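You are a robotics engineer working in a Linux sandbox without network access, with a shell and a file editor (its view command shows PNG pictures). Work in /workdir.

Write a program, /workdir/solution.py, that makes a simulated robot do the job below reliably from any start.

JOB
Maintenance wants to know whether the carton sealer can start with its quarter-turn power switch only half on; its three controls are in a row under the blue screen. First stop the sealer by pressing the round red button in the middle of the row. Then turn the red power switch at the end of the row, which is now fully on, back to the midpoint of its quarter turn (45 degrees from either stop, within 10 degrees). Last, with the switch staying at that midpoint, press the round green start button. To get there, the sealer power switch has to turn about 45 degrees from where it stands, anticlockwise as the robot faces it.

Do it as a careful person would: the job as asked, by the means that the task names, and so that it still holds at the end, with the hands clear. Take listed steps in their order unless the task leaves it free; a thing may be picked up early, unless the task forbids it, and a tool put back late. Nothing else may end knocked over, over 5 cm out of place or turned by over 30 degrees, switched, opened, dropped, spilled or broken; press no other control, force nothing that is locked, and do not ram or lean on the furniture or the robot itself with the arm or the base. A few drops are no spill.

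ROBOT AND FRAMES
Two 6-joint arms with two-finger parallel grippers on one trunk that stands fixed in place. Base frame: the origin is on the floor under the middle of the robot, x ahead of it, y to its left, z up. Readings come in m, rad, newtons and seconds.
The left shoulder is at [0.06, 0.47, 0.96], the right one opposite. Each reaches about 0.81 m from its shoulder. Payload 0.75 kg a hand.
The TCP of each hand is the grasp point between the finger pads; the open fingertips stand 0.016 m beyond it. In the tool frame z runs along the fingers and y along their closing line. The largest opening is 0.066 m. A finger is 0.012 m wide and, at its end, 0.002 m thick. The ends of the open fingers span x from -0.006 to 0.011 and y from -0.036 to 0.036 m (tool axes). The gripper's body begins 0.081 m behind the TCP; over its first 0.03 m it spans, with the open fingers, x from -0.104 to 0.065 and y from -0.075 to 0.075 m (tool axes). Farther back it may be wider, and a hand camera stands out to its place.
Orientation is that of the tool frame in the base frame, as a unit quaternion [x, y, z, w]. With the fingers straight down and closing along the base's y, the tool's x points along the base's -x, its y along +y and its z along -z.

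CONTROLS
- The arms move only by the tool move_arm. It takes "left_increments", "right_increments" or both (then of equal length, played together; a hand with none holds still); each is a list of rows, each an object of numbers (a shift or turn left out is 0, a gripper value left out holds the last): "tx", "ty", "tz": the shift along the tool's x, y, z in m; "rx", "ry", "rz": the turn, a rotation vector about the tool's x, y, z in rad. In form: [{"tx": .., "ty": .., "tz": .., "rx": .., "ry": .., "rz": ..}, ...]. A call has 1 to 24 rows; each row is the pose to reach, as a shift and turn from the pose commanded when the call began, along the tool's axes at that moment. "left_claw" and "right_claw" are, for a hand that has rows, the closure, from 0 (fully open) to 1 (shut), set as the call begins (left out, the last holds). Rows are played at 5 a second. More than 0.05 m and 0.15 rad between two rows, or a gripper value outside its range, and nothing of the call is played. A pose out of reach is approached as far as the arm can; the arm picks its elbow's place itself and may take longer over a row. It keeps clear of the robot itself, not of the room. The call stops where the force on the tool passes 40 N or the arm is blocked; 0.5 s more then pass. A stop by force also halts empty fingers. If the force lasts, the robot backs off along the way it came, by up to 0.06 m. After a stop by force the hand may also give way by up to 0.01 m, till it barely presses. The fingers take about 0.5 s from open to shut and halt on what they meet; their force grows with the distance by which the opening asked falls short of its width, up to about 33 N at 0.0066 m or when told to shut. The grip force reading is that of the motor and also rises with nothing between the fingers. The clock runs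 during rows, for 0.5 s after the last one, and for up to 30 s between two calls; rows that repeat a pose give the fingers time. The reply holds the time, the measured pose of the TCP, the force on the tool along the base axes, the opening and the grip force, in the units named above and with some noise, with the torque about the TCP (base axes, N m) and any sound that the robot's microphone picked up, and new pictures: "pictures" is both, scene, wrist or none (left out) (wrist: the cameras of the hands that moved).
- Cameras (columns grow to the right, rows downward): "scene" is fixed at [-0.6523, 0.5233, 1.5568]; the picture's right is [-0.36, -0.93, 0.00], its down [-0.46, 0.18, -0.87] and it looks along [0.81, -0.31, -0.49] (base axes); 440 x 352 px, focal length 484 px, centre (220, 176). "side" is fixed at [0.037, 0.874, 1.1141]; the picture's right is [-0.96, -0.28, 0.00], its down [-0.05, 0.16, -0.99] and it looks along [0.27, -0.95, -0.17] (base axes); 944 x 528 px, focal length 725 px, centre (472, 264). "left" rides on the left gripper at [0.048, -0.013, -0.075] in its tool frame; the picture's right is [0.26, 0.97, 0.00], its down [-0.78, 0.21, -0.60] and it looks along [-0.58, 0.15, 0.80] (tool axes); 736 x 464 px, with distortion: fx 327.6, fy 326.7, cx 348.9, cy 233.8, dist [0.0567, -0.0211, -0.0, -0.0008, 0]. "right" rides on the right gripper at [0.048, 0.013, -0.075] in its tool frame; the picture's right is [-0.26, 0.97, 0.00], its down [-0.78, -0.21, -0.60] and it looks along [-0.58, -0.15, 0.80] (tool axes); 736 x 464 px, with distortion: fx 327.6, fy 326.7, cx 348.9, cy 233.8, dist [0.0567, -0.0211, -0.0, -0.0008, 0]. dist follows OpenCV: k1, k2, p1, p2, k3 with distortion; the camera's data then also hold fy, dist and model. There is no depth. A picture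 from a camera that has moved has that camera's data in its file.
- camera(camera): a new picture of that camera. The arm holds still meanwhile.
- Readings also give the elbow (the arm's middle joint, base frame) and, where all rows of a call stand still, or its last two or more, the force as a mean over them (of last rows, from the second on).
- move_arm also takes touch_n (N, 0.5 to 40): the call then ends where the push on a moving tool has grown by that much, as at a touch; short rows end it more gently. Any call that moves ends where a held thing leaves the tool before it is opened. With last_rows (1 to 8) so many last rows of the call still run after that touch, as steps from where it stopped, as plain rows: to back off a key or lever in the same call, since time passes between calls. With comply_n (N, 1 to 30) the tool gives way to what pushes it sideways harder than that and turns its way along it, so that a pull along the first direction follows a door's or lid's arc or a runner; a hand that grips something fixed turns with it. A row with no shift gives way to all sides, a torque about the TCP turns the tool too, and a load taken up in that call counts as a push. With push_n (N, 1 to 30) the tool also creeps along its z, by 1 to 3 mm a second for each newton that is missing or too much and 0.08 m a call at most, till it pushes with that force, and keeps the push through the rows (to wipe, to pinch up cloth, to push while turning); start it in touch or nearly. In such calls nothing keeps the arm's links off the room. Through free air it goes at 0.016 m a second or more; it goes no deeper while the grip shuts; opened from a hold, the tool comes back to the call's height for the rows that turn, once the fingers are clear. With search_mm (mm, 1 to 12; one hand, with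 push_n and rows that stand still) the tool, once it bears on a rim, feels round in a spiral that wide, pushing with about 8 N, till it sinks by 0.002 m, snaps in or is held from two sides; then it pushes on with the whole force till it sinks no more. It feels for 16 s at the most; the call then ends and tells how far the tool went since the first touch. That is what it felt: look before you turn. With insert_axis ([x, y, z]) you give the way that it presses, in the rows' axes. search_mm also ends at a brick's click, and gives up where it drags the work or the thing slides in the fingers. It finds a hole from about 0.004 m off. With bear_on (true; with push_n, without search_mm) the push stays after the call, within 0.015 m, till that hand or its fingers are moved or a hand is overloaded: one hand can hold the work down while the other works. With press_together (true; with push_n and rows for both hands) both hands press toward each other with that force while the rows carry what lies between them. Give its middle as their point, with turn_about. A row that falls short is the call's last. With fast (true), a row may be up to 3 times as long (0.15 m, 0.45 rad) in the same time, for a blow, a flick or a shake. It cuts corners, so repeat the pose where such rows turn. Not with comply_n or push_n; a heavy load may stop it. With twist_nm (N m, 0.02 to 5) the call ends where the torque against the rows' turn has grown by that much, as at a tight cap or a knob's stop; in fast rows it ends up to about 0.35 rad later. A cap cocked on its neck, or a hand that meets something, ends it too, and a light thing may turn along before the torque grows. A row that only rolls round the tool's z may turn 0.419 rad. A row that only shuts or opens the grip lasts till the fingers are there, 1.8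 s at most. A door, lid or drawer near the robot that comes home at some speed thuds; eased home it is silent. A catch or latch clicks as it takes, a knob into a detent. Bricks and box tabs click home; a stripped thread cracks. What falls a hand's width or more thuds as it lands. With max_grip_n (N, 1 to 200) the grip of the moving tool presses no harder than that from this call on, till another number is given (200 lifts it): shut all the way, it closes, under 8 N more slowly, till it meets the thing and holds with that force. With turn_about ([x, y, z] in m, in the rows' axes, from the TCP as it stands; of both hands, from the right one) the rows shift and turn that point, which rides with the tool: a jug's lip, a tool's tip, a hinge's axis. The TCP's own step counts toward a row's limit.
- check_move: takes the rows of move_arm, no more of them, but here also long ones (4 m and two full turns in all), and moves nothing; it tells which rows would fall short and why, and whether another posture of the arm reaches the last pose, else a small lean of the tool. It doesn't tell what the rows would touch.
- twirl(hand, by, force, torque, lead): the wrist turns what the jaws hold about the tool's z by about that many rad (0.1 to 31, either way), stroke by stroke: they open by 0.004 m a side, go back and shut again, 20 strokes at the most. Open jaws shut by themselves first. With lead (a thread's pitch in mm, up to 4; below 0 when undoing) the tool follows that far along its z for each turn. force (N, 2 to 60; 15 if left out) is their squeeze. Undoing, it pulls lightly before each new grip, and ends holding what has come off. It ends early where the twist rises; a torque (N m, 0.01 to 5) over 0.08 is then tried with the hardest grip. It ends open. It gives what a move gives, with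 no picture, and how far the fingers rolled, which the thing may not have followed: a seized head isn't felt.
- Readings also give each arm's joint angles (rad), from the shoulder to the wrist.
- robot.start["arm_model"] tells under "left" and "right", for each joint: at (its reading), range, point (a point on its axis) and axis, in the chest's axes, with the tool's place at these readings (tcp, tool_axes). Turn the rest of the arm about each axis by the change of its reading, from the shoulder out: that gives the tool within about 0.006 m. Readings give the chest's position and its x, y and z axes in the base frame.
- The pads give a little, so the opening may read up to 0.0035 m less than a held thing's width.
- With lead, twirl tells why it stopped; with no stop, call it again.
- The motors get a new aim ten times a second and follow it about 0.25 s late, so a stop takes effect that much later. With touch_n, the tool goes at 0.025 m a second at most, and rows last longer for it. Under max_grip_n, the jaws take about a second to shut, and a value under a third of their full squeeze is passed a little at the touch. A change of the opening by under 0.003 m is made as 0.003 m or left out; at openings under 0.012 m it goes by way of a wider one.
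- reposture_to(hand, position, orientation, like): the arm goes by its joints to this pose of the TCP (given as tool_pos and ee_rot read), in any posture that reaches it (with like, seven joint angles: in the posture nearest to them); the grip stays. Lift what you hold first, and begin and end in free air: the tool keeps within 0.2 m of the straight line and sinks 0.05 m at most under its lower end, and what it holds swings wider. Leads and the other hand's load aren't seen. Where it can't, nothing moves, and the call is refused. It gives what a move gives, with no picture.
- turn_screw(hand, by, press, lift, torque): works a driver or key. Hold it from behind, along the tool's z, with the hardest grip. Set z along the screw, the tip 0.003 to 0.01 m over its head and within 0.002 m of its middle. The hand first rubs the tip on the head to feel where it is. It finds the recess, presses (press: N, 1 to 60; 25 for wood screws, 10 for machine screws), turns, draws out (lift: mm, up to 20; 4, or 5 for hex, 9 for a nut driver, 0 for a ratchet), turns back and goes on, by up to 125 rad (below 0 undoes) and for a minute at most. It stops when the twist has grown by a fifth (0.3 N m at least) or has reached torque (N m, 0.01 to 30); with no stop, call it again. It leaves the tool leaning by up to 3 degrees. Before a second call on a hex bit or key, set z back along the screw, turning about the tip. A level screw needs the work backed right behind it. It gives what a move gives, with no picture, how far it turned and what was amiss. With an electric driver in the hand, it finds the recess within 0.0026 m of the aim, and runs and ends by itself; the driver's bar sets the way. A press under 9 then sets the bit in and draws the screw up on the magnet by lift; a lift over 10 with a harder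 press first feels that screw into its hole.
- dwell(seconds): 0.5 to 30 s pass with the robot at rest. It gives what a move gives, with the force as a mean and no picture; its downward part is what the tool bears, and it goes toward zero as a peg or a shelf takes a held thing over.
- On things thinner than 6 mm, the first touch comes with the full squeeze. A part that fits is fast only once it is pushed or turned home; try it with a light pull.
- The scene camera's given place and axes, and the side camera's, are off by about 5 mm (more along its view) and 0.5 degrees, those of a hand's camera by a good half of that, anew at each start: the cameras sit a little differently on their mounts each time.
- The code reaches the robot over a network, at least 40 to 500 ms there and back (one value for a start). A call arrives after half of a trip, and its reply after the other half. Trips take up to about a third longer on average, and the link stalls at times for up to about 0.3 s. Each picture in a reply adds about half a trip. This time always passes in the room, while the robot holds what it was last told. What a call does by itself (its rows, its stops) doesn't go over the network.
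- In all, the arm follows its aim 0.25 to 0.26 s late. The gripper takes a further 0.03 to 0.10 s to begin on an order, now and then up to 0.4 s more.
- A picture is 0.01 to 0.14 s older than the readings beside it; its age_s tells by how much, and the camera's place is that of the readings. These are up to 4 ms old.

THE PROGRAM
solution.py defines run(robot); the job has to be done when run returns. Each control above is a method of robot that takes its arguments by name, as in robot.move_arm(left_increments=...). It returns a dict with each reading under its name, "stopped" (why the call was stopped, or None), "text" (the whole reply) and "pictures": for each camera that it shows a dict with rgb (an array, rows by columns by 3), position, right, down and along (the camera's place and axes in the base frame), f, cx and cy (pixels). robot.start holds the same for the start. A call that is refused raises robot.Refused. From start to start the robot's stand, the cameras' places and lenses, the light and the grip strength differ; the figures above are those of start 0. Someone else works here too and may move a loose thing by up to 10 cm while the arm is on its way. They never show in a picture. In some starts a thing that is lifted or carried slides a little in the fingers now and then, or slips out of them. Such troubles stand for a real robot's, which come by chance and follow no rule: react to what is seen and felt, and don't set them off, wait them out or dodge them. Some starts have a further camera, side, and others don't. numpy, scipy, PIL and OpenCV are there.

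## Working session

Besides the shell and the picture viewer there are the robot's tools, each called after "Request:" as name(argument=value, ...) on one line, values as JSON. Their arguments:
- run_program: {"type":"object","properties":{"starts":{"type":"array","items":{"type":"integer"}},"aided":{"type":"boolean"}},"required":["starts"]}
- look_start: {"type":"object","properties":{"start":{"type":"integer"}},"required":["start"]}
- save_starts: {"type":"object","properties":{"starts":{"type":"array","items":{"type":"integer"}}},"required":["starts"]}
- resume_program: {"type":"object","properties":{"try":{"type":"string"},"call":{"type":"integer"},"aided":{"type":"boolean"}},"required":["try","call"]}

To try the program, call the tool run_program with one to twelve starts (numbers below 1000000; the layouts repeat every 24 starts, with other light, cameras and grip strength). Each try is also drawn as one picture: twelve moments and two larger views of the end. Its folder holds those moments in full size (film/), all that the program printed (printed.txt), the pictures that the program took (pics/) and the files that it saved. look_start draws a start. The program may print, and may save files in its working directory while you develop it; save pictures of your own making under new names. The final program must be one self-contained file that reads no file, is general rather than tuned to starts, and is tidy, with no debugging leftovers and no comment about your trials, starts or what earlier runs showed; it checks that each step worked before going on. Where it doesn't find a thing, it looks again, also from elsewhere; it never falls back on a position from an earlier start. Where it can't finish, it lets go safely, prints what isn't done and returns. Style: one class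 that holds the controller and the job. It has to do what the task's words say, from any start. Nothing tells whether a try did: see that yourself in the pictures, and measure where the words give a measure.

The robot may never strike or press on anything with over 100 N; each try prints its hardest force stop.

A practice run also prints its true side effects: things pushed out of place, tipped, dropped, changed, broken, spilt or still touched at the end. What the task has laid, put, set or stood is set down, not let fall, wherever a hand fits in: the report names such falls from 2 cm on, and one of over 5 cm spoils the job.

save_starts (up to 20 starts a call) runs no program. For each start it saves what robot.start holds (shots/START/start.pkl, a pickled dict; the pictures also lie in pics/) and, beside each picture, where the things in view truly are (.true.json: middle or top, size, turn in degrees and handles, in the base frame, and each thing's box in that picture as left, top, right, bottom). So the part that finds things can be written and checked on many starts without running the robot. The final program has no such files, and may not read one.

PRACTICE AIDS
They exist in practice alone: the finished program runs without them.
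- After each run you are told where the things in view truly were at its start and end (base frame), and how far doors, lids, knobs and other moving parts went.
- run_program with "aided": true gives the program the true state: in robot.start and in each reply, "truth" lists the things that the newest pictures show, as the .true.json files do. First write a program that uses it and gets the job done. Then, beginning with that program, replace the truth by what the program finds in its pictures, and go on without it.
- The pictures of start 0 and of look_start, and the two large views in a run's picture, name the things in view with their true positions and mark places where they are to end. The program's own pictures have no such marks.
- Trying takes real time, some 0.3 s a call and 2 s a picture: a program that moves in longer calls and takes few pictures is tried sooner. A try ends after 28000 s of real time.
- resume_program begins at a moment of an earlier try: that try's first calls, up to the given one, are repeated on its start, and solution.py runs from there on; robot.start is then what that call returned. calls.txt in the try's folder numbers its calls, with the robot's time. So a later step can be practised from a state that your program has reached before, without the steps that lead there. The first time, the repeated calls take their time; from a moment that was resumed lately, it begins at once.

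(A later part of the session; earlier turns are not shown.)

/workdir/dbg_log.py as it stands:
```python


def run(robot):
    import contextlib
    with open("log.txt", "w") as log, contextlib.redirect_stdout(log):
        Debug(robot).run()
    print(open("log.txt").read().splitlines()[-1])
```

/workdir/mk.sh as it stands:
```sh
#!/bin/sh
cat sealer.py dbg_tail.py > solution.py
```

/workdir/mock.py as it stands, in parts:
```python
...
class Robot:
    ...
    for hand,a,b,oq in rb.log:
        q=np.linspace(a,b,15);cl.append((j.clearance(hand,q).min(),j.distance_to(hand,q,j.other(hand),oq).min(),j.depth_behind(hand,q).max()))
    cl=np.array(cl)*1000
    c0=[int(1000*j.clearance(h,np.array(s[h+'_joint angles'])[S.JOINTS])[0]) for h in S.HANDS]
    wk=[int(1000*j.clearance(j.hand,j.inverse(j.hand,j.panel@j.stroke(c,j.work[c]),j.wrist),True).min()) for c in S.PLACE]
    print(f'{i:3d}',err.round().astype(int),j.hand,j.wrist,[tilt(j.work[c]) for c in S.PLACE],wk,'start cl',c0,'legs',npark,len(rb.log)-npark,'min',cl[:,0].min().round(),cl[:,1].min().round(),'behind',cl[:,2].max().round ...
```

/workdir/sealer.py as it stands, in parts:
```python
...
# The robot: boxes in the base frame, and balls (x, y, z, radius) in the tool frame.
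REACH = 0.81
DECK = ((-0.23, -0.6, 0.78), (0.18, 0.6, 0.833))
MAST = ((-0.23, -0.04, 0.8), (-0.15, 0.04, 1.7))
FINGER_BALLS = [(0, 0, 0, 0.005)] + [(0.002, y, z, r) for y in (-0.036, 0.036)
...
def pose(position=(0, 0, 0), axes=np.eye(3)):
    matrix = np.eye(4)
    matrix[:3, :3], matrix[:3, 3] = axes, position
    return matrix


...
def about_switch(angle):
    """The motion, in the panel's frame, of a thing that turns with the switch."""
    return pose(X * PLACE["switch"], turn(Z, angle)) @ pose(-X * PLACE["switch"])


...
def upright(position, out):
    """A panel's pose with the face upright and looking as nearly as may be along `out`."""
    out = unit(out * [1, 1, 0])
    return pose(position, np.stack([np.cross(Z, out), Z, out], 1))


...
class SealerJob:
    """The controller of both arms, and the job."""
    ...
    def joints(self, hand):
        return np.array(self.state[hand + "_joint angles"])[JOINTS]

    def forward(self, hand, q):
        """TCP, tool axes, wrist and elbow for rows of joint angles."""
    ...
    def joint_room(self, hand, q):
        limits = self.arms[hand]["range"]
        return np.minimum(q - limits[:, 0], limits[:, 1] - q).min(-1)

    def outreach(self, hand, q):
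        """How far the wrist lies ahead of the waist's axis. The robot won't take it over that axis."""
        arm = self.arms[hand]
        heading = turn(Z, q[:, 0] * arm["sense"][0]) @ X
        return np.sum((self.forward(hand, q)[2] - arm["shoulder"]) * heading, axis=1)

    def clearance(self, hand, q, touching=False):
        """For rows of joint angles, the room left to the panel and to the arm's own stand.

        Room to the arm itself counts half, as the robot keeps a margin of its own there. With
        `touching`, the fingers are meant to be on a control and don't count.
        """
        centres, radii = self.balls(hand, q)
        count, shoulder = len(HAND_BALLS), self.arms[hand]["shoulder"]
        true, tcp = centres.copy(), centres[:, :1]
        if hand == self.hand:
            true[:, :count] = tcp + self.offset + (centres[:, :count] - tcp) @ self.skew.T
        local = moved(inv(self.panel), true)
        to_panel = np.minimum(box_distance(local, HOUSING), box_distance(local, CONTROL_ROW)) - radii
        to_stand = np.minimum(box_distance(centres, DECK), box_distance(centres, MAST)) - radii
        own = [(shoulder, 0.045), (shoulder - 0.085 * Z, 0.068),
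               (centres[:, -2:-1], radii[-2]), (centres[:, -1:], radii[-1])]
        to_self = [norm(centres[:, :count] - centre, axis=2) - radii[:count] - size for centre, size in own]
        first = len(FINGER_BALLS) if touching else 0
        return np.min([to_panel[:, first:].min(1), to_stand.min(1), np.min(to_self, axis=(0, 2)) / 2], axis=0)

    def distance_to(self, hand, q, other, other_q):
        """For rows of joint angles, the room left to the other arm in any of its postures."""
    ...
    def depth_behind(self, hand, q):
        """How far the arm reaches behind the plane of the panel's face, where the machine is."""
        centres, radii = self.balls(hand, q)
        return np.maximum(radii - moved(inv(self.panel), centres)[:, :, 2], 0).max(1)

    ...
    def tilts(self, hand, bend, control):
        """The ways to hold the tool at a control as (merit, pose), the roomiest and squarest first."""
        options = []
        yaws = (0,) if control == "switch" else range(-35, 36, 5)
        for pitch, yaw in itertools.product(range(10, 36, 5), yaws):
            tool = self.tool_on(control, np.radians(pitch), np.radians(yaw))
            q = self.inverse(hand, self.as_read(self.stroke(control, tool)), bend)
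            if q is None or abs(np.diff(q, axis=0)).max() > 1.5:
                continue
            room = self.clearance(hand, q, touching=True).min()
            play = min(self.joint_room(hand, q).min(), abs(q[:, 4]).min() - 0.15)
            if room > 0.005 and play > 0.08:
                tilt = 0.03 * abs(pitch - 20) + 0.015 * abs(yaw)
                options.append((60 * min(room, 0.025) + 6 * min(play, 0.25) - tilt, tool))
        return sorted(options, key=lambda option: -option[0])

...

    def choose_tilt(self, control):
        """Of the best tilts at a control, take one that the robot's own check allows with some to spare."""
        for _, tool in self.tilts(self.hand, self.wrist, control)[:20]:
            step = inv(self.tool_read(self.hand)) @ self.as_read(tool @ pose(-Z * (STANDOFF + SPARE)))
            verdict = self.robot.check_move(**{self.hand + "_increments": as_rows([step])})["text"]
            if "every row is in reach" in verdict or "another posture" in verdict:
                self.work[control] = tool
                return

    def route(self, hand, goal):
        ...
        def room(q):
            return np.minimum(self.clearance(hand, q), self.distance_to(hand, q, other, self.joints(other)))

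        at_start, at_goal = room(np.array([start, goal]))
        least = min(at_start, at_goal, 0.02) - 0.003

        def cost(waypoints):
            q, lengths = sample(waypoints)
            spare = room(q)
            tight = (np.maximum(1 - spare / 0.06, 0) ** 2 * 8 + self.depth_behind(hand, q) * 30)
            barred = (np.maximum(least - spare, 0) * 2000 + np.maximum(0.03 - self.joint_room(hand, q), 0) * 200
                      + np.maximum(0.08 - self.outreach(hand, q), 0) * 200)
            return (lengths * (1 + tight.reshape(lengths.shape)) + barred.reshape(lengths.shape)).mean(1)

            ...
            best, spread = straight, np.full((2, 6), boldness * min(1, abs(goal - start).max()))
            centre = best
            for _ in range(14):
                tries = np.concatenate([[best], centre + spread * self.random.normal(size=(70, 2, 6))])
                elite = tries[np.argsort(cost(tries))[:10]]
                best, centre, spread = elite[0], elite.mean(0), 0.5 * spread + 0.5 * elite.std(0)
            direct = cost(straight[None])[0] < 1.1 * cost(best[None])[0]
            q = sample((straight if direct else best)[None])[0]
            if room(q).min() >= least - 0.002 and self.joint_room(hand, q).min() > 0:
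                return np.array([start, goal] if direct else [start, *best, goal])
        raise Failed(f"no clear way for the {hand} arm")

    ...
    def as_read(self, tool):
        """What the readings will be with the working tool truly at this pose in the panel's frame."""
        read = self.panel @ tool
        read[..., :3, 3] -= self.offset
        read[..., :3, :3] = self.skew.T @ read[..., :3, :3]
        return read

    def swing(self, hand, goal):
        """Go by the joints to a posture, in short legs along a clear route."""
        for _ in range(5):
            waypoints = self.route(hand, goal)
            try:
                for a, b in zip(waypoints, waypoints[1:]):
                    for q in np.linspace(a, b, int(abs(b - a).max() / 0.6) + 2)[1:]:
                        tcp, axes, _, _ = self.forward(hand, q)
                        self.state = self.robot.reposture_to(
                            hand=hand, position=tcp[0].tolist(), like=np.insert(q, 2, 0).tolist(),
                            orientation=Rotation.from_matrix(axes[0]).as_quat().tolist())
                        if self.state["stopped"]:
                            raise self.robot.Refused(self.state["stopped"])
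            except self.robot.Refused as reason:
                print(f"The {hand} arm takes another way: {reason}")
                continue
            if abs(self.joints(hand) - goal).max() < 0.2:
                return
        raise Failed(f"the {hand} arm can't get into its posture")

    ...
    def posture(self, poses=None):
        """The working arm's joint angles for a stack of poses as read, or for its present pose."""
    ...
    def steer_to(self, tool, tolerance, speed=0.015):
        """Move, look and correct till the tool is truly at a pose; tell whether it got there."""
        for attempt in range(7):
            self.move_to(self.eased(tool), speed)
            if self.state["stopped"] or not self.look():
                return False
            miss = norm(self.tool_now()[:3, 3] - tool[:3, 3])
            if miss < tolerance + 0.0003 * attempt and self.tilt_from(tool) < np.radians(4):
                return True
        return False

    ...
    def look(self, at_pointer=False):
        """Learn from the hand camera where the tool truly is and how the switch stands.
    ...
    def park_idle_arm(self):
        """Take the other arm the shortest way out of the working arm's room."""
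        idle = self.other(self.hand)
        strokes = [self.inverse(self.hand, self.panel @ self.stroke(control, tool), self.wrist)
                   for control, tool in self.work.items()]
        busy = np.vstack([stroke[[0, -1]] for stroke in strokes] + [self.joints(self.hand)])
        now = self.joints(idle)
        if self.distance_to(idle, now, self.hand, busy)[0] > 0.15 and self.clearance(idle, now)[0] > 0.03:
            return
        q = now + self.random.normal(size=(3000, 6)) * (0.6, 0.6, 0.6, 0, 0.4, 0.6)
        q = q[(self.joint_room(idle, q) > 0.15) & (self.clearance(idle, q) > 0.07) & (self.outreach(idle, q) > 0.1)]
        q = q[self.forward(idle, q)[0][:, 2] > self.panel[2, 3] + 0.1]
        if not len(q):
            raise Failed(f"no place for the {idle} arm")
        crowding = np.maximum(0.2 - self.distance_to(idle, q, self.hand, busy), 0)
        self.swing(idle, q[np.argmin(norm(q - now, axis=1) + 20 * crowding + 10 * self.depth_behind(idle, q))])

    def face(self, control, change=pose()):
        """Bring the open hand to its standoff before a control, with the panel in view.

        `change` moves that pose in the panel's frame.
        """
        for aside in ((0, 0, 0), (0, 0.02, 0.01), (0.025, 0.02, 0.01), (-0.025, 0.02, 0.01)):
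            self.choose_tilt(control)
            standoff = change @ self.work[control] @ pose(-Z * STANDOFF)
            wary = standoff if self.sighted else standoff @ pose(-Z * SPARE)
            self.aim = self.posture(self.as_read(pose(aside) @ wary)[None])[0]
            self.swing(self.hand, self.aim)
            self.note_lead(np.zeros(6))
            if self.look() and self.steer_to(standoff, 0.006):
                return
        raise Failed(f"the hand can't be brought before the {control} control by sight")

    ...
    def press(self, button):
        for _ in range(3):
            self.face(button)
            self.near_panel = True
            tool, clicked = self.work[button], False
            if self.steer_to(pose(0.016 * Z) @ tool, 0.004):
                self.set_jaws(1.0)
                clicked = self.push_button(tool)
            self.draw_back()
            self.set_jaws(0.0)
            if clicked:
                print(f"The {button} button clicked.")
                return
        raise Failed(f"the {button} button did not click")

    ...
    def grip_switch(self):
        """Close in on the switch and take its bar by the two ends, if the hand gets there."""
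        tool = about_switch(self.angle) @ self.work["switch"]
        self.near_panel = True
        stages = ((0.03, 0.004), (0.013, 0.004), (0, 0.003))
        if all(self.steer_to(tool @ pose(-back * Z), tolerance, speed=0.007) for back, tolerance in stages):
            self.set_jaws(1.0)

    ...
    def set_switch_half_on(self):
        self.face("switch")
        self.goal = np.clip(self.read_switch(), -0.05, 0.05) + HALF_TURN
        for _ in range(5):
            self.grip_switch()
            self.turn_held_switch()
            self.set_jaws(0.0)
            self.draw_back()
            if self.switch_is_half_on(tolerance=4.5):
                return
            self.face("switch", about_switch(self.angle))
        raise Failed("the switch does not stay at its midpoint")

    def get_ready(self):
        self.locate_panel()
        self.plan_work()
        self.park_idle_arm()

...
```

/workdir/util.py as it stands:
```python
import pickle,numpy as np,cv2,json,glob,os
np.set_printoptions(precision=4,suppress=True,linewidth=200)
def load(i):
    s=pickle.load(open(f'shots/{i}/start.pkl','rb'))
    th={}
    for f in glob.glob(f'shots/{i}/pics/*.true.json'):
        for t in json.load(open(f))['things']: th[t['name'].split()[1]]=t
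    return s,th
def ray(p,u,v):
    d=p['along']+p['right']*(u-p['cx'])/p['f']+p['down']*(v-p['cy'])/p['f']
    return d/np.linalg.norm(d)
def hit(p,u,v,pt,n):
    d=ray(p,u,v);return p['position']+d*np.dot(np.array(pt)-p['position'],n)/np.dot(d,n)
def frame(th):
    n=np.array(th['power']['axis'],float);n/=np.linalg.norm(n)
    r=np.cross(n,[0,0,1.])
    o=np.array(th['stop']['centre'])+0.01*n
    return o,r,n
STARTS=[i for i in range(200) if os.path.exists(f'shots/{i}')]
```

```bash
cd /workdir; cp sealer.py sealer_v4.py; python3 - <<'E'
s=open('sealer.py').read()
def rep(old,new):
    global s
    assert s.count(old)==1,(s.count(old),old); s=s.replace(old,new)
rep('''        """For rows of joint angles, the room left to the panel and to the arm's own stand.

        Room to the arm itself counts half, as the robot keeps a margin of its own there. With
        `touching`, the fingers are meant to be on a control and don't count.
        """''','''        """For rows of joint angles, the room left to the panel and the stand, and that to the arm itself.

        With `touching`, the fingers are meant to be on a control and don't count.
        """''')
rep('''        return np.min([to_panel[:, first:].min(1), to_stand.min(1), np.min(to_self, axis=(0, 2)) / 2], axis=0)
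''','''        return np.array([np.minimum(to_panel[:, first:].min(1), to_stand.min(1)),
                         np.min(to_self, axis=(0, 2)) - SELF_MARGIN])
''')
rep('''REACH = 0.81
''','''REACH = 0.81
SELF_MARGIN = 0.028                 # that the robot keeps between a hand and its own arm
''')
rep('''            room = self.clearance(hand, q, touching=True).min()
''','''            around, to_self = self.clearance(hand, q, touching=True).min(1)
''')
rep('''            if room > 0.005 and play > 0.08:''','''            if around > 0.005 and to_self > -0.02 and play > 0.08:''')
rep('''60 * min(room, 0.025)''','''60 * min(around, to_self, 0.025)''')
rep('''    def choose_tilt(self, control):
        """Of the best tilts at a control, take one that the robot's own check allows with some to spare."""
        for _, tool in self.tilts(self.hand, self.wrist, control)[:20]:''','''    def choose_tilt(self, control, failures):
        """Take the best tilt at a control that the robot's own check allows; after failures, a later one."""
        for _, tool in self.tilts(self.hand, self.wrist, control)[failures:20]:''')
rep('''            return np.minimum(self.clearance(hand, q), self.distance_to(hand, q, other, self.joints(other)))

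        at_start, at_goal = room(np.array([start, goal]))
        least = min(at_start, at_goal, 0.02) - 0.003
''','''            return np.vstack([self.clearance(hand, q), self.distance_to(hand, q, other, self.joints(other))])

        least = np.minimum(room(np.array([start, goal])).min(1, keepdims=True), 0.02) - 0.003
''')
rep('''            tight = (np.maximum(1 - spare / 0.06, 0) ** 2 * 8 + self.depth_behind(hand, q) * 30)
            barred = (np.maximum(least - spare, 0) * 2000 + np.maximum(0.03 - self.joint_room(hand, q), 0) * 200
                      + np.maximum(0.08 - self.outreach(hand, q), 0) * 200)
''','''            tight = 8 * np.sum(np.maximum(1 - spare / 0.06, 0) ** 2, axis=0) + 30 * self.depth_behind(hand, q)
            barred = (2000 * np.maximum(least - spare, 0).sum(0)
                      + 200 * np.maximum(0.03 - self.joint_room(hand, q), 0)
                      + 200 * np.maximum(0.08 - self.outreach(hand, q), 0))
''')
rep('''            if room(q).min() >= least - 0.002 and''','''            if np.all(room(q) >= least - 0.002) and''')
rep('''self.clearance(idle, now)[0] > 0.03''','''self.clearance(idle, now).min() > 0.03''')
rep('''        q = q[(self.joint_room(idle, q) > 0.15) & (self.clearance(idle, q) > 0.07) & (self.outreach(idle, q) > 0.1)]
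        q = q[self.forward(idle, q)[0][:, 2] > self.panel[2, 3] + 0.1]
''','''        q = q[(self.joint_room(idle, q) > 0.15) & (self.outreach(idle, q) > 0.1)
              & (self.clearance(idle, q).min(0) > 0.07)
              & (self.forward(idle, q)[0][:, 2] > self.panel[2, 3] + 0.1)]
''')
rep('''    def face(self, control, change=pose()):''','''    def face(self, control, change=pose(), failures=0):''')
rep('''        for aside in ((0, 0, 0), (0, 0.02, 0.01), (0.025, 0.02, 0.01), (-0.025, 0.02, 0.01)):
            self.choose_tilt(control)
''','''        for attempt, aside in enumerate(((0, 0, 0), (0, 0.02, 0.01), (0.025, 0.02, 0.01), (-0.025, 0.02, 0.01))):
            self.choose_tilt(control, failures + attempt)
''')
rep('''        for _ in range(3):
            self.face(button)
''','''        for failures in range(4):
            self.face(button, failures=failures)
''')
rep('''            if self.state["stopped"] or not self.look():
                return False''','''            if self.fell_short or not self.look():
                return False''')
rep('''        for _ in range(5):
            self.grip_switch()''','''        for attempt in range(5):
            self.grip_switch()''')
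rep('''            self.face("switch", about_switch(self.angle))''','''            self.face("switch", about_switch(self.angle), failures=attempt)''')
open('sealer.py','w').write(s)
m=open('mock.py').read()
m=m.replace("cl.append((j.clearance(hand,q).min(),","cl.append((j.clearance(hand,q)[0].min(),").replace("j.depth_behind(hand,q).max()))","j.depth_behind(hand,q).max(),j.clearance(hand,q)[1].min(),j.outreach(hand,q).min()))")
m=m.replace("c0=[int(1000*j.clearance(h,np.array(s[h+'_joint angles'])[S.JOINTS])[0]) for h in S.HANDS]","c0=[(1000*j.clearance(h,np.array(s[h+'_joint angles'])[S.JOINTS])[:,0]).astype(int).tolist() for h in S.HANDS]")
m=m.replace("'behind',cl[:,2].max().round(),","'behind',cl[:,2].max().round(),'self',cl[:,3].min().round(),'out',cl[:,4].min().round(),")
open('mock.py','w').write(m)
E
(python3 mock.py $(seq 0 39 | grep -v -E '^(6|15)$') > m1.txt &  python3 mock.py $(seq 40 79) > m2.txt; wait); cat m1.txt m2.txt | sed 's/left -1//; s/start cl//'
```

```text
  0 [-1  1  5]  [(20, 10), (20, 0), (20, 0)] [36, 38, 29]  [[-12, 132], [21, 231]] legs 3 15 min -12.0 62.0 behind 40.0 self 46.0 out 119.0 0.5s 5.0s
  1 [1 1 1]  [(35, 20), (20, 0), (25, 0)] [17, 21, 22]  [[-16, 147], [198, 169]] legs 0 16 min -16.0 409.0 behind 69.0 self 18.0 out 84.0 0.6s 4.0s
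  2 [ 0  7 -1]  [(20, 0), (20, 0), (20, 0)] [47, 47, 45]  [[171, 195], [11, 188]] legs 1 15 min 12.0 200.0 behind 44.0 self 177.0 out 342.0 0.7s 5.1s
  3 [-7 -4 -2]  [(20, 10), (20, 0), (20, 0)] [36, 38, 29]  [[-3, 134], [44, 228]] legs 3 16 min -3.0 59.0 behind 45.0 self 46.0 out 84.0 0.5s 5.2s
  4 [ 0 -2  2]  [(35, 20), (20, 0), (25, 0)] [17, 21, 22]  [[-2, 77], [22, 230]] legs 3 17 min -2.0 140.0 behind 90.0 self 18.0 out 86.0 0.6s 5.2s
  5 [-4 -4  2]  [(20, 0), (20, 0), (20, 0)] [47, 47, 45]  [[0, 171], [-12, 215]] legs 3 16 min -13.0 55.0 behind 82.0 self 163.0 out 138.0 0.6s 5.3s
  7 [-1 -2  2]  [(30, 25), (20, 0), (25, 0)] [15, 21, 22]  [[4, 141], [198, 169]] legs 0 16 min 5.0 471.0 behind 0.0 self 16.0 out 156.0 0.5s 4.1s
  8 [-1  3 -1]  [(20, 0), (20, 0), (20, 0)] [47, 47, 45]  [[-20, 168], [0, 209]] legs 3 17 min -21.0 59.0 behind 34.0 self 160.0 out 140.0 0.6s 5.4s
  9 [-3 -1  2]  [(20, 10), (20, 0), (20, 0)] [36, 38, 29]  [[-3, 153], [36, 229]] legs 3 16 min -3.0 87.0 behind 41.0 self 46.0 out 151.0 0.6s 5.3s
 10 [0 5 3]  [(35, 20), (20, 0), (25, 0)] [17, 21, 22]  [[-22, 136], [198, 168]] legs 0 16 min -23.0 418.0 behind 45.0 self 16.0 out 87.0 0.5s 4.1s
 11 [3 1 0]  [(20, 0), (20, 0), (20, 0)] [47, 47, 45]  [[152, 193], [196, 194]] legs 0 14 min 30.0 431.0 behind 0.0 self 181.0 out 362.0 0.6s 3.9s
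 12 [-7 -8  2]  [(20, 5), (20, 0), (20, 0)] [25, 38, 29]  [[10, 144], [198, 168]] legs 0 16 min 11.0 449.0 behind 0.0 self 35.0 out 140.0 0.5s 3.8s
 13 [-4 -2  3]  [(35, 25), (20, 0), (25, 0)] [16, 21, 22]  [[-2, 145], [21, 230]] legs 3 16 min -2.0 47.0 behind 91.0 self 19.0 out 153.0 0.5s 4.8s
 14 [ 1 -3 -2]  [(20, 0), (20, 0), (20, 0)] [47, 47, 45]  [[2, 176], [-2, 222]] legs 3 16 min -3.0 67.0 behind 0.0 self 163.0 out 270.0 0.5s 4.8s
 16 [ 3 -2 -2]  [(20, 0), (20, 0), (20, 0)] [47, 47, 45]  [[168, 195], [9, 192]] legs 1 15 min 10.0 181.0 behind 41.0 self 181.0 out 355.0 0.5s 4.8s
 17 [-1 -4  2]  [(35, 20), (20, 0), (25, 0)] [17, 21, 22]  [[-10, 151], [42, 229]] legs 3 15 min -11.0 92.0 behind 93.0 self 18.0 out 135.0 0.5s 4.8s
 18 [-3 -3  6]  [(20, 0), (20, 0), (20, 0)] [47, 47, 45]  [[5, 168], [-1, 212]] legs 3 16 min -1.0 63.0 behind 64.0 self 162.0 out 164.0 0.6s 4.7s
 19 [ 3  6 -3]  [(20, 0), (20, 0), (20, 0)] [47, 47, 45]  [[-19, 176], [4, 203]] legs 1 16 min -19.0 56.0 behind 27.0 self 160.0 out 240.0 0.5s 4.9s
 20 [-2  5  4]  [(20, 0), (20, 0), (20, 0)] [47, 47, 45]  [[148, 196], [4, 197]] legs 3 15 min 5.0 89.0 behind 38.0 self 182.0 out 364.0 0.6s 4.9s
 21 [0 4 1]  [(20, 0), (20, 0), (20, 0)] [47, 47, 45]  [[175, 193], [61, 242]] legs 0 15 min 34.0 407.0 behind 0.0 self 182.0 out 364.0 0.5s 3.9s
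 22 [-4  2  8]  [(20, 0), (20, 0), (20, 0)] [47, 47, 45]  [[-4, 177], [-3, 213]] legs 3 18 min -4.0 65.0 behind 0.0 self 161.0 out 312.0 0.5s 5.0s
 23 [-4  1  0]  [(20, 0), (20, 0), (20, 0)] [47, 47, 45]  [[158, 192], [10, 201]] legs 1 15 min 11.0 89.0 behind 32.0 self 182.0 out 364.0 0.6s 5.3s
 24 [-2 -3  0]  [(20, 10), (20, 0), (20, 0)] [36, 38, 29]  [[4, 127], [22, 231]] legs 3 16 min 4.0 59.0 behind 41.0 self 50.0 out 97.0 0.6s 5.2s
 25 [-2  1  2]  [(35, 25), (20, 0), (25, 0)] [16, 21, 22]  [[-12, 148], [45, 232]] legs 3 16 min -12.0 52.0 behind 157.0 self 19.0 out 150.0 0.6s 5.1s
 26 [1 1 7]  [(20, -5), (20, 0), (20, 0)] [46, 47, 45]  [[171, 194], [195, 190]] legs 0 15 min 33.0 431.0 behind 0.0 self 187.0 out 375.0 0.6s 4.0s
 27 [-4 -4  4]  [(20, 10), (20, 0), (20, 0)] [36, 38, 29]  [[4, 138], [39, 229]] legs 3 15 min 4.0 65.0 behind 42.0 self 50.0 out 153.0 0.6s 5.1s
 28 [2 0 0]  [(30, 25), (25, 0), (25, 0)] [16, 29, 22]  [[-1, 68], [198, 169]] legs 0 17 min -2.0 507.0 behind 0.0 self 17.0 out 128.0 0.5s 4.0s
 29 [-1 -6 -1]  [(20, 0), (20, 0), (20, 0)] [47, 47, 45]  [[-3, 185], [-2, 211]] legs 3 17 min -4.0 57.0 behind 139.0 self 164.0 out 101.0 0.8s 5.1s
 30 [ 1 -9 -5]  [(20, 10), (20, 0), (20, 0)] [36, 38, 29]  [[-3, 136], [22, 230]] legs 3 16 min -4.0 76.0 behind 65.0 self 53.0 out 82.0 0.6s 4.9s
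 31 [1 4 3]  [(35, 20), (20, 0), (25, 0)] [17, 21, 22]  [[164, 172], [198, 168]] legs 0 19 min 20.0 458.0 behind 11.0 self 18.0 out 94.0 0.5s 3.9s
 32 [-3  0  1]  [(20, 0), (20, 0), (20, 0)] [47, 47, 45]  [[11, 193], [-2, 219]] legs 3 17 min -2.0 53.0 behind 155.0 self 161.0 out 90.0 0.7s 5.1s
 33 [-8  0  1]  [(20, 10), (20, 0), (20, 0)] [36, 38, 29]  [[-18, 146], [198, 169]] legs 0 15 min -19.0 426.0 behind 17.0 self 44.0 out 125.0 0.6s 4.0s
 34 [-1  1  0]  [(35, 20), (25, 0), (30, 0)] [17, 29, 29]  [[2, 139], [49, 234]] legs 0 16 min 3.0 101.0 behind 53.0 self 16.0 out 94.0 0.5s 4.0s
 35 [-1  5  2]  [(20, 0), (20, 0), (20, 0)] [47, 47, 45]  [[138, 200], [179, 224]] legs 0 15 min 36.0 440.0 behind 0.0 self 182.0 out 363.0 0.6s 4.0s
 36 [0 0 0]  [(20, 10), (20, 0), (20, 0)] [36, 38, 29]  [[-1, 127], [-4, 232]] legs 3 17 min -5.0 172.0 behind 107.0 self 48.0 out 153.0 0.5s 5.0s
 37 [-11  -1   6]  [(30, 30), (20, 0), (25, 0)] [13, 21, 22]  [[164, 169], [198, 169]] legs 0 20 min 23.0 440.0 behind 0.0 self 14.0 out 81.0 0.6s 4.1s
 38 [-1 -6  2]  [(20, 0), (20, 0), (20, 0)] [47, 47, 45]  [[0, 175], [2, 206]] legs 3 17 min -0.0 101.0 behind 0.0 self 163.0 out 297.0 0.6s 5.1s
 39 [ 2 -2 -1]  [(30, 25), (25, 0), (30, 0)] [15, 29, 29]  [[0, 141], [24, 231]] legs 3 15 min -0.0 54.0 behind 92.0 self 18.0 out 153.0 0.5s 5.1s
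 40 [-4  4  1]  [(20, 0), (20, 0), (20, 0)] [47, 47, 45]  [[150, 190], [-8, 215]] legs 3 15 min -9.0 30.0 behind 47.0 self 179.0 out 303.0 0.8s 5.0s
 41 [-5  1  1]  [(35, 25), (25, 0), (25, 0)] [16, 29, 22]  [[5, 153], [46, 232]] legs 0 15 min 6.0 112.0 behind 46.0 self 17.0 out 146.0 0.6s 3.9s
 42 [-4  8  5]  [(20, 0), (20, 0), (20, 0)] [47, 47, 45]  [[38, 176], [1, 209]] legs 3 15 min 2.0 42.0 behind 0.0 self 158.0 out 232.0 0.6s 5.0s
 43 [4 2 1]  [(20, 0), (20, 0), (20, 0)] [47, 47, 45]  [[-5, 180], [2, 205]] legs 3 16 min -5.0 102.0 behind 0.0 self 161.0 out 312.0 0.6s 5.1s
 44 [-5  0  1]  [(20, 0), (20, 0), (20, 0)] [47, 47, 45]  [[149, 203], [4, 192]] legs 1 15 min 4.0 176.0 behind 42.0 self 181.0 out 356.0 0.6s 5.1s
 45 [-4  0  4]  [(20, 0), (20, 0), (20, 0)] [47, 47, 45]  [[131, 205], [18, 203]] legs 1 15 min 18.0 89.0 behind 28.0 self 184.0 out 369.0 0.6s 5.1s
 46 [-3 -3 -2]  [(20, 0), (20, 0), (20, 0)] [47, 47, 45]  [[-9, 190], [-2, 218]] legs 3 18 min -9.0 65.0 behind 145.0 self 162.0 out 119.0 0.6s 5.2s
 47 [-7  2 -3]  [(20, 0), (20, 0), (20, 0)] [47, 47, 45]  [[160, 189], [-2, 192]] legs 3 15 min -2.0 113.0 behind 43.0 self 179.0 out 356.0 0.7s 5.7s
 48 [-2  3  3]  [(20, 10), (20, 0), (20, 0)] [36, 38, 29]  [[-7, 136], [11, 227]] legs 3 17 min -8.0 135.0 behind 39.0 self 48.0 out 153.0 0.7s 5.5s
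 49 [ 2 -4 -3]  [(30, 25), (25, 0), (30, 0)] [16, 29, 29]  [[-17, 130], [38, 225]] legs 3 16 min -18.0 83.0 behind 92.0 self 20.0 out 92.0 0.5s 5.0s
 50 [ 0  3 -1]  [(20, 0), (20, 0), (20, 0)] [47, 47, 45]  [[157, 200], [196, 194]] legs 0 14 min 34.0 432.0 behind 0.0 self 180.0 out 360.0 0.5s 3.7s
 51 [-3  1  5]  [(20, 10), (20, 0), (20, 0)] [36, 38, 29]  [[-12, 138], [40, 220]] legs 3 15 min -12.0 100.0 behind 42.0 self 47.0 out 134.0 0.5s 4.8s
 52 [-3 -3  2]  [(30, 25), (25, 0), (25, 0)] [15, 29, 22]  [[1, 118], [44, 232]] legs 0 16 min 1.0 157.0 behind 0.0 self 15.0 out 157.0 0.5s 3.8s
 53 [ 3 -3  6]  [(20, 0), (20, 0), (20, 0)] [47, 47, 45]  [[4, 177], [2, 204]] legs 3 17 min 3.0 61.0 behind 0.0 self 163.0 out 273.0 0.6s 4.8s
 54 [-3  1  0]  [(20, 10), (20, 0), (20, 0)] [36, 38, 29]  [[7, 116], [35, 230]] legs 3 17 min 7.0 162.0 behind 42.0 self 45.0 out 151.0 0.5s 4.8s
 55 [-1  6  1]  [(35, 25), (25, 0), (25, 0)] [16, 29, 22]  [[5, 154], [41, 229]] legs 3 15 min 6.0 97.0 behind 92.0 self 19.0 out 142.0 0.5s 4.8s
 56 [ 1  0 -2]  [(20, 0), (20, 0), (20, 0)] [47, 47, 45]  [[42, 174], [0, 207]] legs 3 15 min 1.0 62.0 behind 0.0 self 162.0 out 316.0 0.5s 4.8s
 57 [-1  2  0]  [(20, 10), (20, 0), (20, 0)] [36, 38, 29]  [[-7, 156], [198, 169]] legs 0 15 min -7.0 417.0 behind 61.0 self 46.0 out 118.0 0.5s 3.9s
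 58 [ 0  1 -3]  [(35, 20), (25, 0), (30, 0)] [17, 29, 29]  [[-22, 138], [36, 229]] legs 3 16 min -22.0 66.0 behind 91.0 self 18.0 out 107.0 0.5s 4.9s
 59 [-5  4  8]  [(20, 0), (20, 0), (20, 0)] [47, 47, 45]  [[134, 200], [14, 193]] legs 1 15 min 14.0 112.0 behind 39.0 self 179.0 out 357.0 0.6s 5.0s
 60 [0 2 2]  [(20, 10), (20, 0), (20, 0)] [36, 38, 29]  [[19, 140], [11, 226]] legs 3 16 min 11.0 99.0 behind 38.0 self 45.0 out 151.0 0.5s 5.1s
 61 [-2 -2  1]  [(30, 25), (25, 0), (25, 0)] [15, 29, 22]  [[-19, 134], [17, 229]] legs 1 15 min -19.0 67.0 behind 90.0 self 15.0 out 106.0 0.6s 5.1s
 62 [-4  9  2]  [(20, 0), (20, 0), (20, 0)] [47, 47, 45]  [[14, 167], [0, 209]] legs 3 16 min -0.0 105.0 behind 0.0 self 158.0 out 306.0 0.6s 5.1s
 63 [-1  1 -3]  [(35, 25), (25, 0), (30, 0)] [16, 29, 29]  [[-2, 144], [27, 230]] legs 3 15 min -2.0 48.0 behind 92.0 self 19.0 out 152.0 0.5s 5.1s
 64 [ 3 -3 10]  [(20, -5), (20, 5), (20, 0)] [46, 42, 45]  [[166, 185], [0, 192]] legs 3 15 min -1.0 49.0 behind 43.0 self 181.0 out 279.0 0.6s 5.2s
 65 [1 1 7]  [(35, 20), (20, 0), (25, 0)] [17, 21, 22]  [[164, 171], [198, 168]] legs 0 19 min 23.0 446.0 behind 6.0 self 19.0 out 76.0 0.7s 4.4s
 66 [1 2 0]  [(20, 0), (20, 0), (20, 0)] [47, 47, 45]  [[-17, 180], [4, 202]] legs 1 16 min -18.0 53.0 behind 34.0 self 164.0 out 218.0 1.0s 5.3s
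 67 [-5  0  4]  [(20, 0), (20, 0), (20, 0)] [47, 47, 45]  [[-8, 173], [195, 190]] legs 0 17 min -8.0 353.0 behind 92.0 self 161.0 out 187.0 0.6s 3.9s
 68 [3 0 0]  [(20, 0), (20, 0), (20, 0)] [47, 47, 45]  [[152, 192], [13, 192]] legs 1 15 min 14.0 112.0 behind 41.0 self 181.0 out 353.0 0.6s 4.9s
 69 [-5  1  0]  [(20, 0), (20, 0), (20, 0)] [47, 47, 45]  [[152, 194], [-18, 204]] legs 1 14 min -18.0 264.0 behind 159.0 self 174.0 out 211.0 0.7s 5.1s
 70 [-5 -1 -2]  [(20, 0), (20, 0), (20, 0)] [47, 47, 45]  [[10, 179], [-4, 219]] legs 3 17 min -4.0 70.0 behind 0.0 self 162.0 out 265.0 0.6s 5.1s
 71 [-3  2 -1]  [(20, 0), (20, 0), (20, 0)] [47, 47, 45]  [[144, 197], [0, 201]] legs 3 15 min 0.0 92.0 behind 41.0 self 181.0 out 358.0 0.6s 5.2s
 72 [-2 -1 -1]  [(20, 10), (20, 0), (20, 0)] [36, 38, 29]  [[1, 129], [43, 225]] legs 3 16 min 1.0 159.0 behind 42.0 self 48.0 out 154.0 0.5s 5.1s
 73 [ 6  0 -1]  [(25, 25), (20, 0), (30, 0)] [12, 21, 29]  [[163, 173], [19, 230]] legs 3 19 min 10.0 104.0 behind 90.0 self 16.0 out 93.0 0.6s 6.0s
 74 [-2 -1  5]  [(20, 0), (20, 0), (20, 0)] [47, 47, 45]  [[125, 205], [-6, 204]] legs 3 15 min -7.0 95.0 behind 44.0 self 184.0 out 369.0 0.5s 5.1s
 75 [1 4 5]  [(20, 10), (20, 0), (20, 0)] [36, 38, 29]  [[2, 121], [11, 228]] legs 3 17 min 2.0 151.0 behind 38.0 self 45.0 out 150.0 0.5s 5.2s
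 76 [1 1 3]  [(35, 20), (20, 0), (25, 0)] [17, 21, 22]  [[-13, 148], [198, 168]] legs 0 16 min -14.0 446.0 behind 2.0 self 18.0 out 131.0 0.6s 3.9s
 77 [-6  0  0]  [(20, 0), (20, 0), (20, 0)] [47, 47, 45]  [[-3, 179], [0, 209]] legs 3 17 min -3.0 91.0 behind 0.0 self 160.0 out 311.0 0.6s 5.0s
 78 [ 0  1 -4]  [(20, 10), (20, 0), (20, 0)] [36, 38, 29]  [[-1, 130], [198, 168]] legs 0 16 min -2.0 468.0 behind 0.0 self 45.0 out 151.0 0.6s 3.8s
 79 [-2 -5  2]  [(30, 25), (25, 0), (25, 0)] [15, 29, 22]  [[5, 152], [21, 230]] legs 1 16 min 6.0 57.0 behind 91.0 self 17.0 out 92.0 0.7s 4.9s
```

```bash
cd /workdir; cat > t_route2.py <<'E'
from util import load,frame,STARTS
import sealer as S,numpy as np,mock,sys
from multiprocessing import Pool
def one(i):
    s,th=load(i);o,r,n=frame(th);rb=mock.Robot(s);j=S.SealerJob(rb)
    try:
        j.get_ready();j.choose_tilt('stop',0)
        j.swing(j.hand,j.posture(j.as_read(j.work['stop']@S.pose(-S.Z*(S.STANDOFF+S.SPARE)))[None])[0])
    except S.Failed as e: return f'{i} FAILED {e}'
    j.panel=S.upright(o,-n);out=f'{i:3d} '
    for h in S.HANDS:
        L=[np.linspace(a,b,20) for hand,a,b,_ in rb.log if hand==h]
        if not L: out+=' '*40;continue
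        q=np.vstack(L);c=j.clearance(h,q)[0]*1000;tcp=j.forward(h,q)[0];d=np.r_[0,np.cumsum(np.linalg.norm(np.diff(tcp,axis=0),axis=1))]*1000
        k=np.argmax(c>15)
        out+=f'{h} c0 {c[0]:4.0f} min {c.min():4.0f} free after {d[k]:4.0f} then {c[k:].min():4.0f}   '
    return out
if __name__=='__main__':
    with Pool(2) as P: print('\n'.join(P.map(one,[i for i in STARTS if i<48 or i in (58,61,66,67,69)])))
E
python3 t_route2.py
```

```text
  0 left c0  -12 min  -12 free after   30 then   23   right c0   21 min   21 free after    0 then   21   
  1 left c0  -16 min  -16 free after   38 then   17                                           
  2 left c0  172 min   60 free after    0 then   60   right c0   12 min   12 free after   11 then   21   
  3 left c0   -3 min   -3 free after   27 then   17   right c0   44 min   44 free after    0 then   44   
  4 left c0   -2 min   -2 free after   30 then   15   right c0   23 min   23 free after    0 then   23   
  5 left c0    1 min    1 free after   56 then   19   right c0  -13 min  -13 free after   32 then   16   
  7 left c0    5 min    5 free after   25 then   19                                           
  8 left c0  -21 min  -21 free after   40 then   18   right c0   -1 min   -1 free after   24 then   17   
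  9 left c0   -3 min   -3 free after   34 then   16   right c0   36 min   36 free after    0 then   36   
 10 left c0  -23 min  -23 free after   50 then   24                                           
 11 left c0  152 min   53 free after    0 then   53                                           
 12 left c0   11 min   11 free after   12 then   17                                           
 13 left c0   -2 min   -2 free after   34 then   19   right c0   22 min   22 free after    0 then   22   
 14 left c0    2 min    2 free after   20 then   18   right c0   -3 min   -3 free after   25 then   15   
 16 left c0  169 min   51 free after    0 then   51   right c0   10 min   10 free after   11 then   20   
 17 left c0  -11 min  -11 free after   32 then   21   right c0   43 min   43 free after    0 then   43   
 18 left c0    5 min    5 free after   34 then   23   right c0   -1 min   -1 free after   26 then   18   
 19 left c0  -19 min  -19 free after   35 then   19   right c0    5 min    5 free after   20 then   18   
 20 left c0  149 min   60 free after    0 then   60   right c0    5 min    5 free after   11 then   17   
 21 left c0  176 min   58 free after    0 then   58                                           
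 22 left c0   -4 min   -4 free after   39 then   17   right c0   -4 min   -4 free after   31 then   19   
 23 left c0  159 min   58 free after    0 then   58   right c0   11 min   11 free after   12 then   23   
 24 left c0    4 min    4 free after   15 then   19   right c0   23 min   23 free after    0 then   23   
 25 left c0  -12 min  -12 free after   46 then   18   right c0   45 min   40 free after    0 then   40   
 26 left c0  172 min   56 free after    0 then   56                                           
 27 left c0    4 min    4 free after   11 then   17   right c0   39 min   39 free after    0 then   39   
 28 left c0   -2 min   -2 free after   32 then   16                                           
 29 left c0   -4 min   -4 free after   97 then   24   right c0   -3 min   -3 free after   32 then   18   
 30 left c0   -4 min   -4 free after   45 then   18   right c0   23 min   23 free after    0 then   23   
 31 left c0  164 min   44 free after    0 then   44                                           
 32 left c0   11 min   11 free after   23 then   17   right c0   -2 min   -2 free after   24 then   16   
 33 left c0  -19 min  -19 free after   32 then   17                                           
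 34 left c0    3 min    3 free after   23 then   20                                           
 35 left c0  138 min   59 free after    0 then   59                                           
 36 left c0   -1 min   -1 free after   34 then   17   right c0   -5 min   -5 free after   59 then   19   
 37 left c0  165 min   47 free after    0 then   47                                           
 38 left c0   -0 min   -0 free after   39 then   19   right c0    3 min    3 free after   17 then   15   
 39 left c0   -0 min   -0 free after   30 then   16   right c0   24 min   24 free after    0 then   24   
 40 left c0  150 min   57 free after    0 then   57   right c0   -9 min   -9 free after   26 then   15   
 41 left c0    6 min    6 free after   24 then   23                                           
 42 left c0   39 min   39 free after    0 then   39   right c0    2 min    2 free after   23 then   18   
 43 left c0   -5 min   -5 free after   45 then   18   right c0    2 min    2 free after   19 then   16   
 44 left c0  150 min   58 free after    0 then   58   right c0    4 min    4 free after   22 then   26   
 45 left c0  131 min   58 free after    0 then   58   right c0   18 min   18 free after    0 then   18   
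 46 left c0   -9 min   -9 free after   67 then   19   right c0   -3 min   -3 free after   25 then   15   
 47 left c0  161 min   58 free after    0 then   58   right c0   -2 min   -2 free after   17 then   15   
 58 left c0  -22 min  -22 free after   36 then   16   right c0   36 min   36 free after    0 then   36   
 61 left c0  -19 min  -19 free after   39 then   19   right c0   17 min   17 free after    0 then   17   
 66 left c0  -18 min  -18 free after   31 then   16   right c0    5 min    5 free after   23 then   16   
 67 left c0   -8 min   -8 free after   38 then   21                                           
 69 left c0  152 min   59 free after    0 then   59   right c0  -18 min  -18 free after   50 then   20   
```

```bash
cd /workdir; cat sealer.py dbg_tail.py dbg_log.py > solution.py; python3 -c "import solution"
```

```text
(no output)
```

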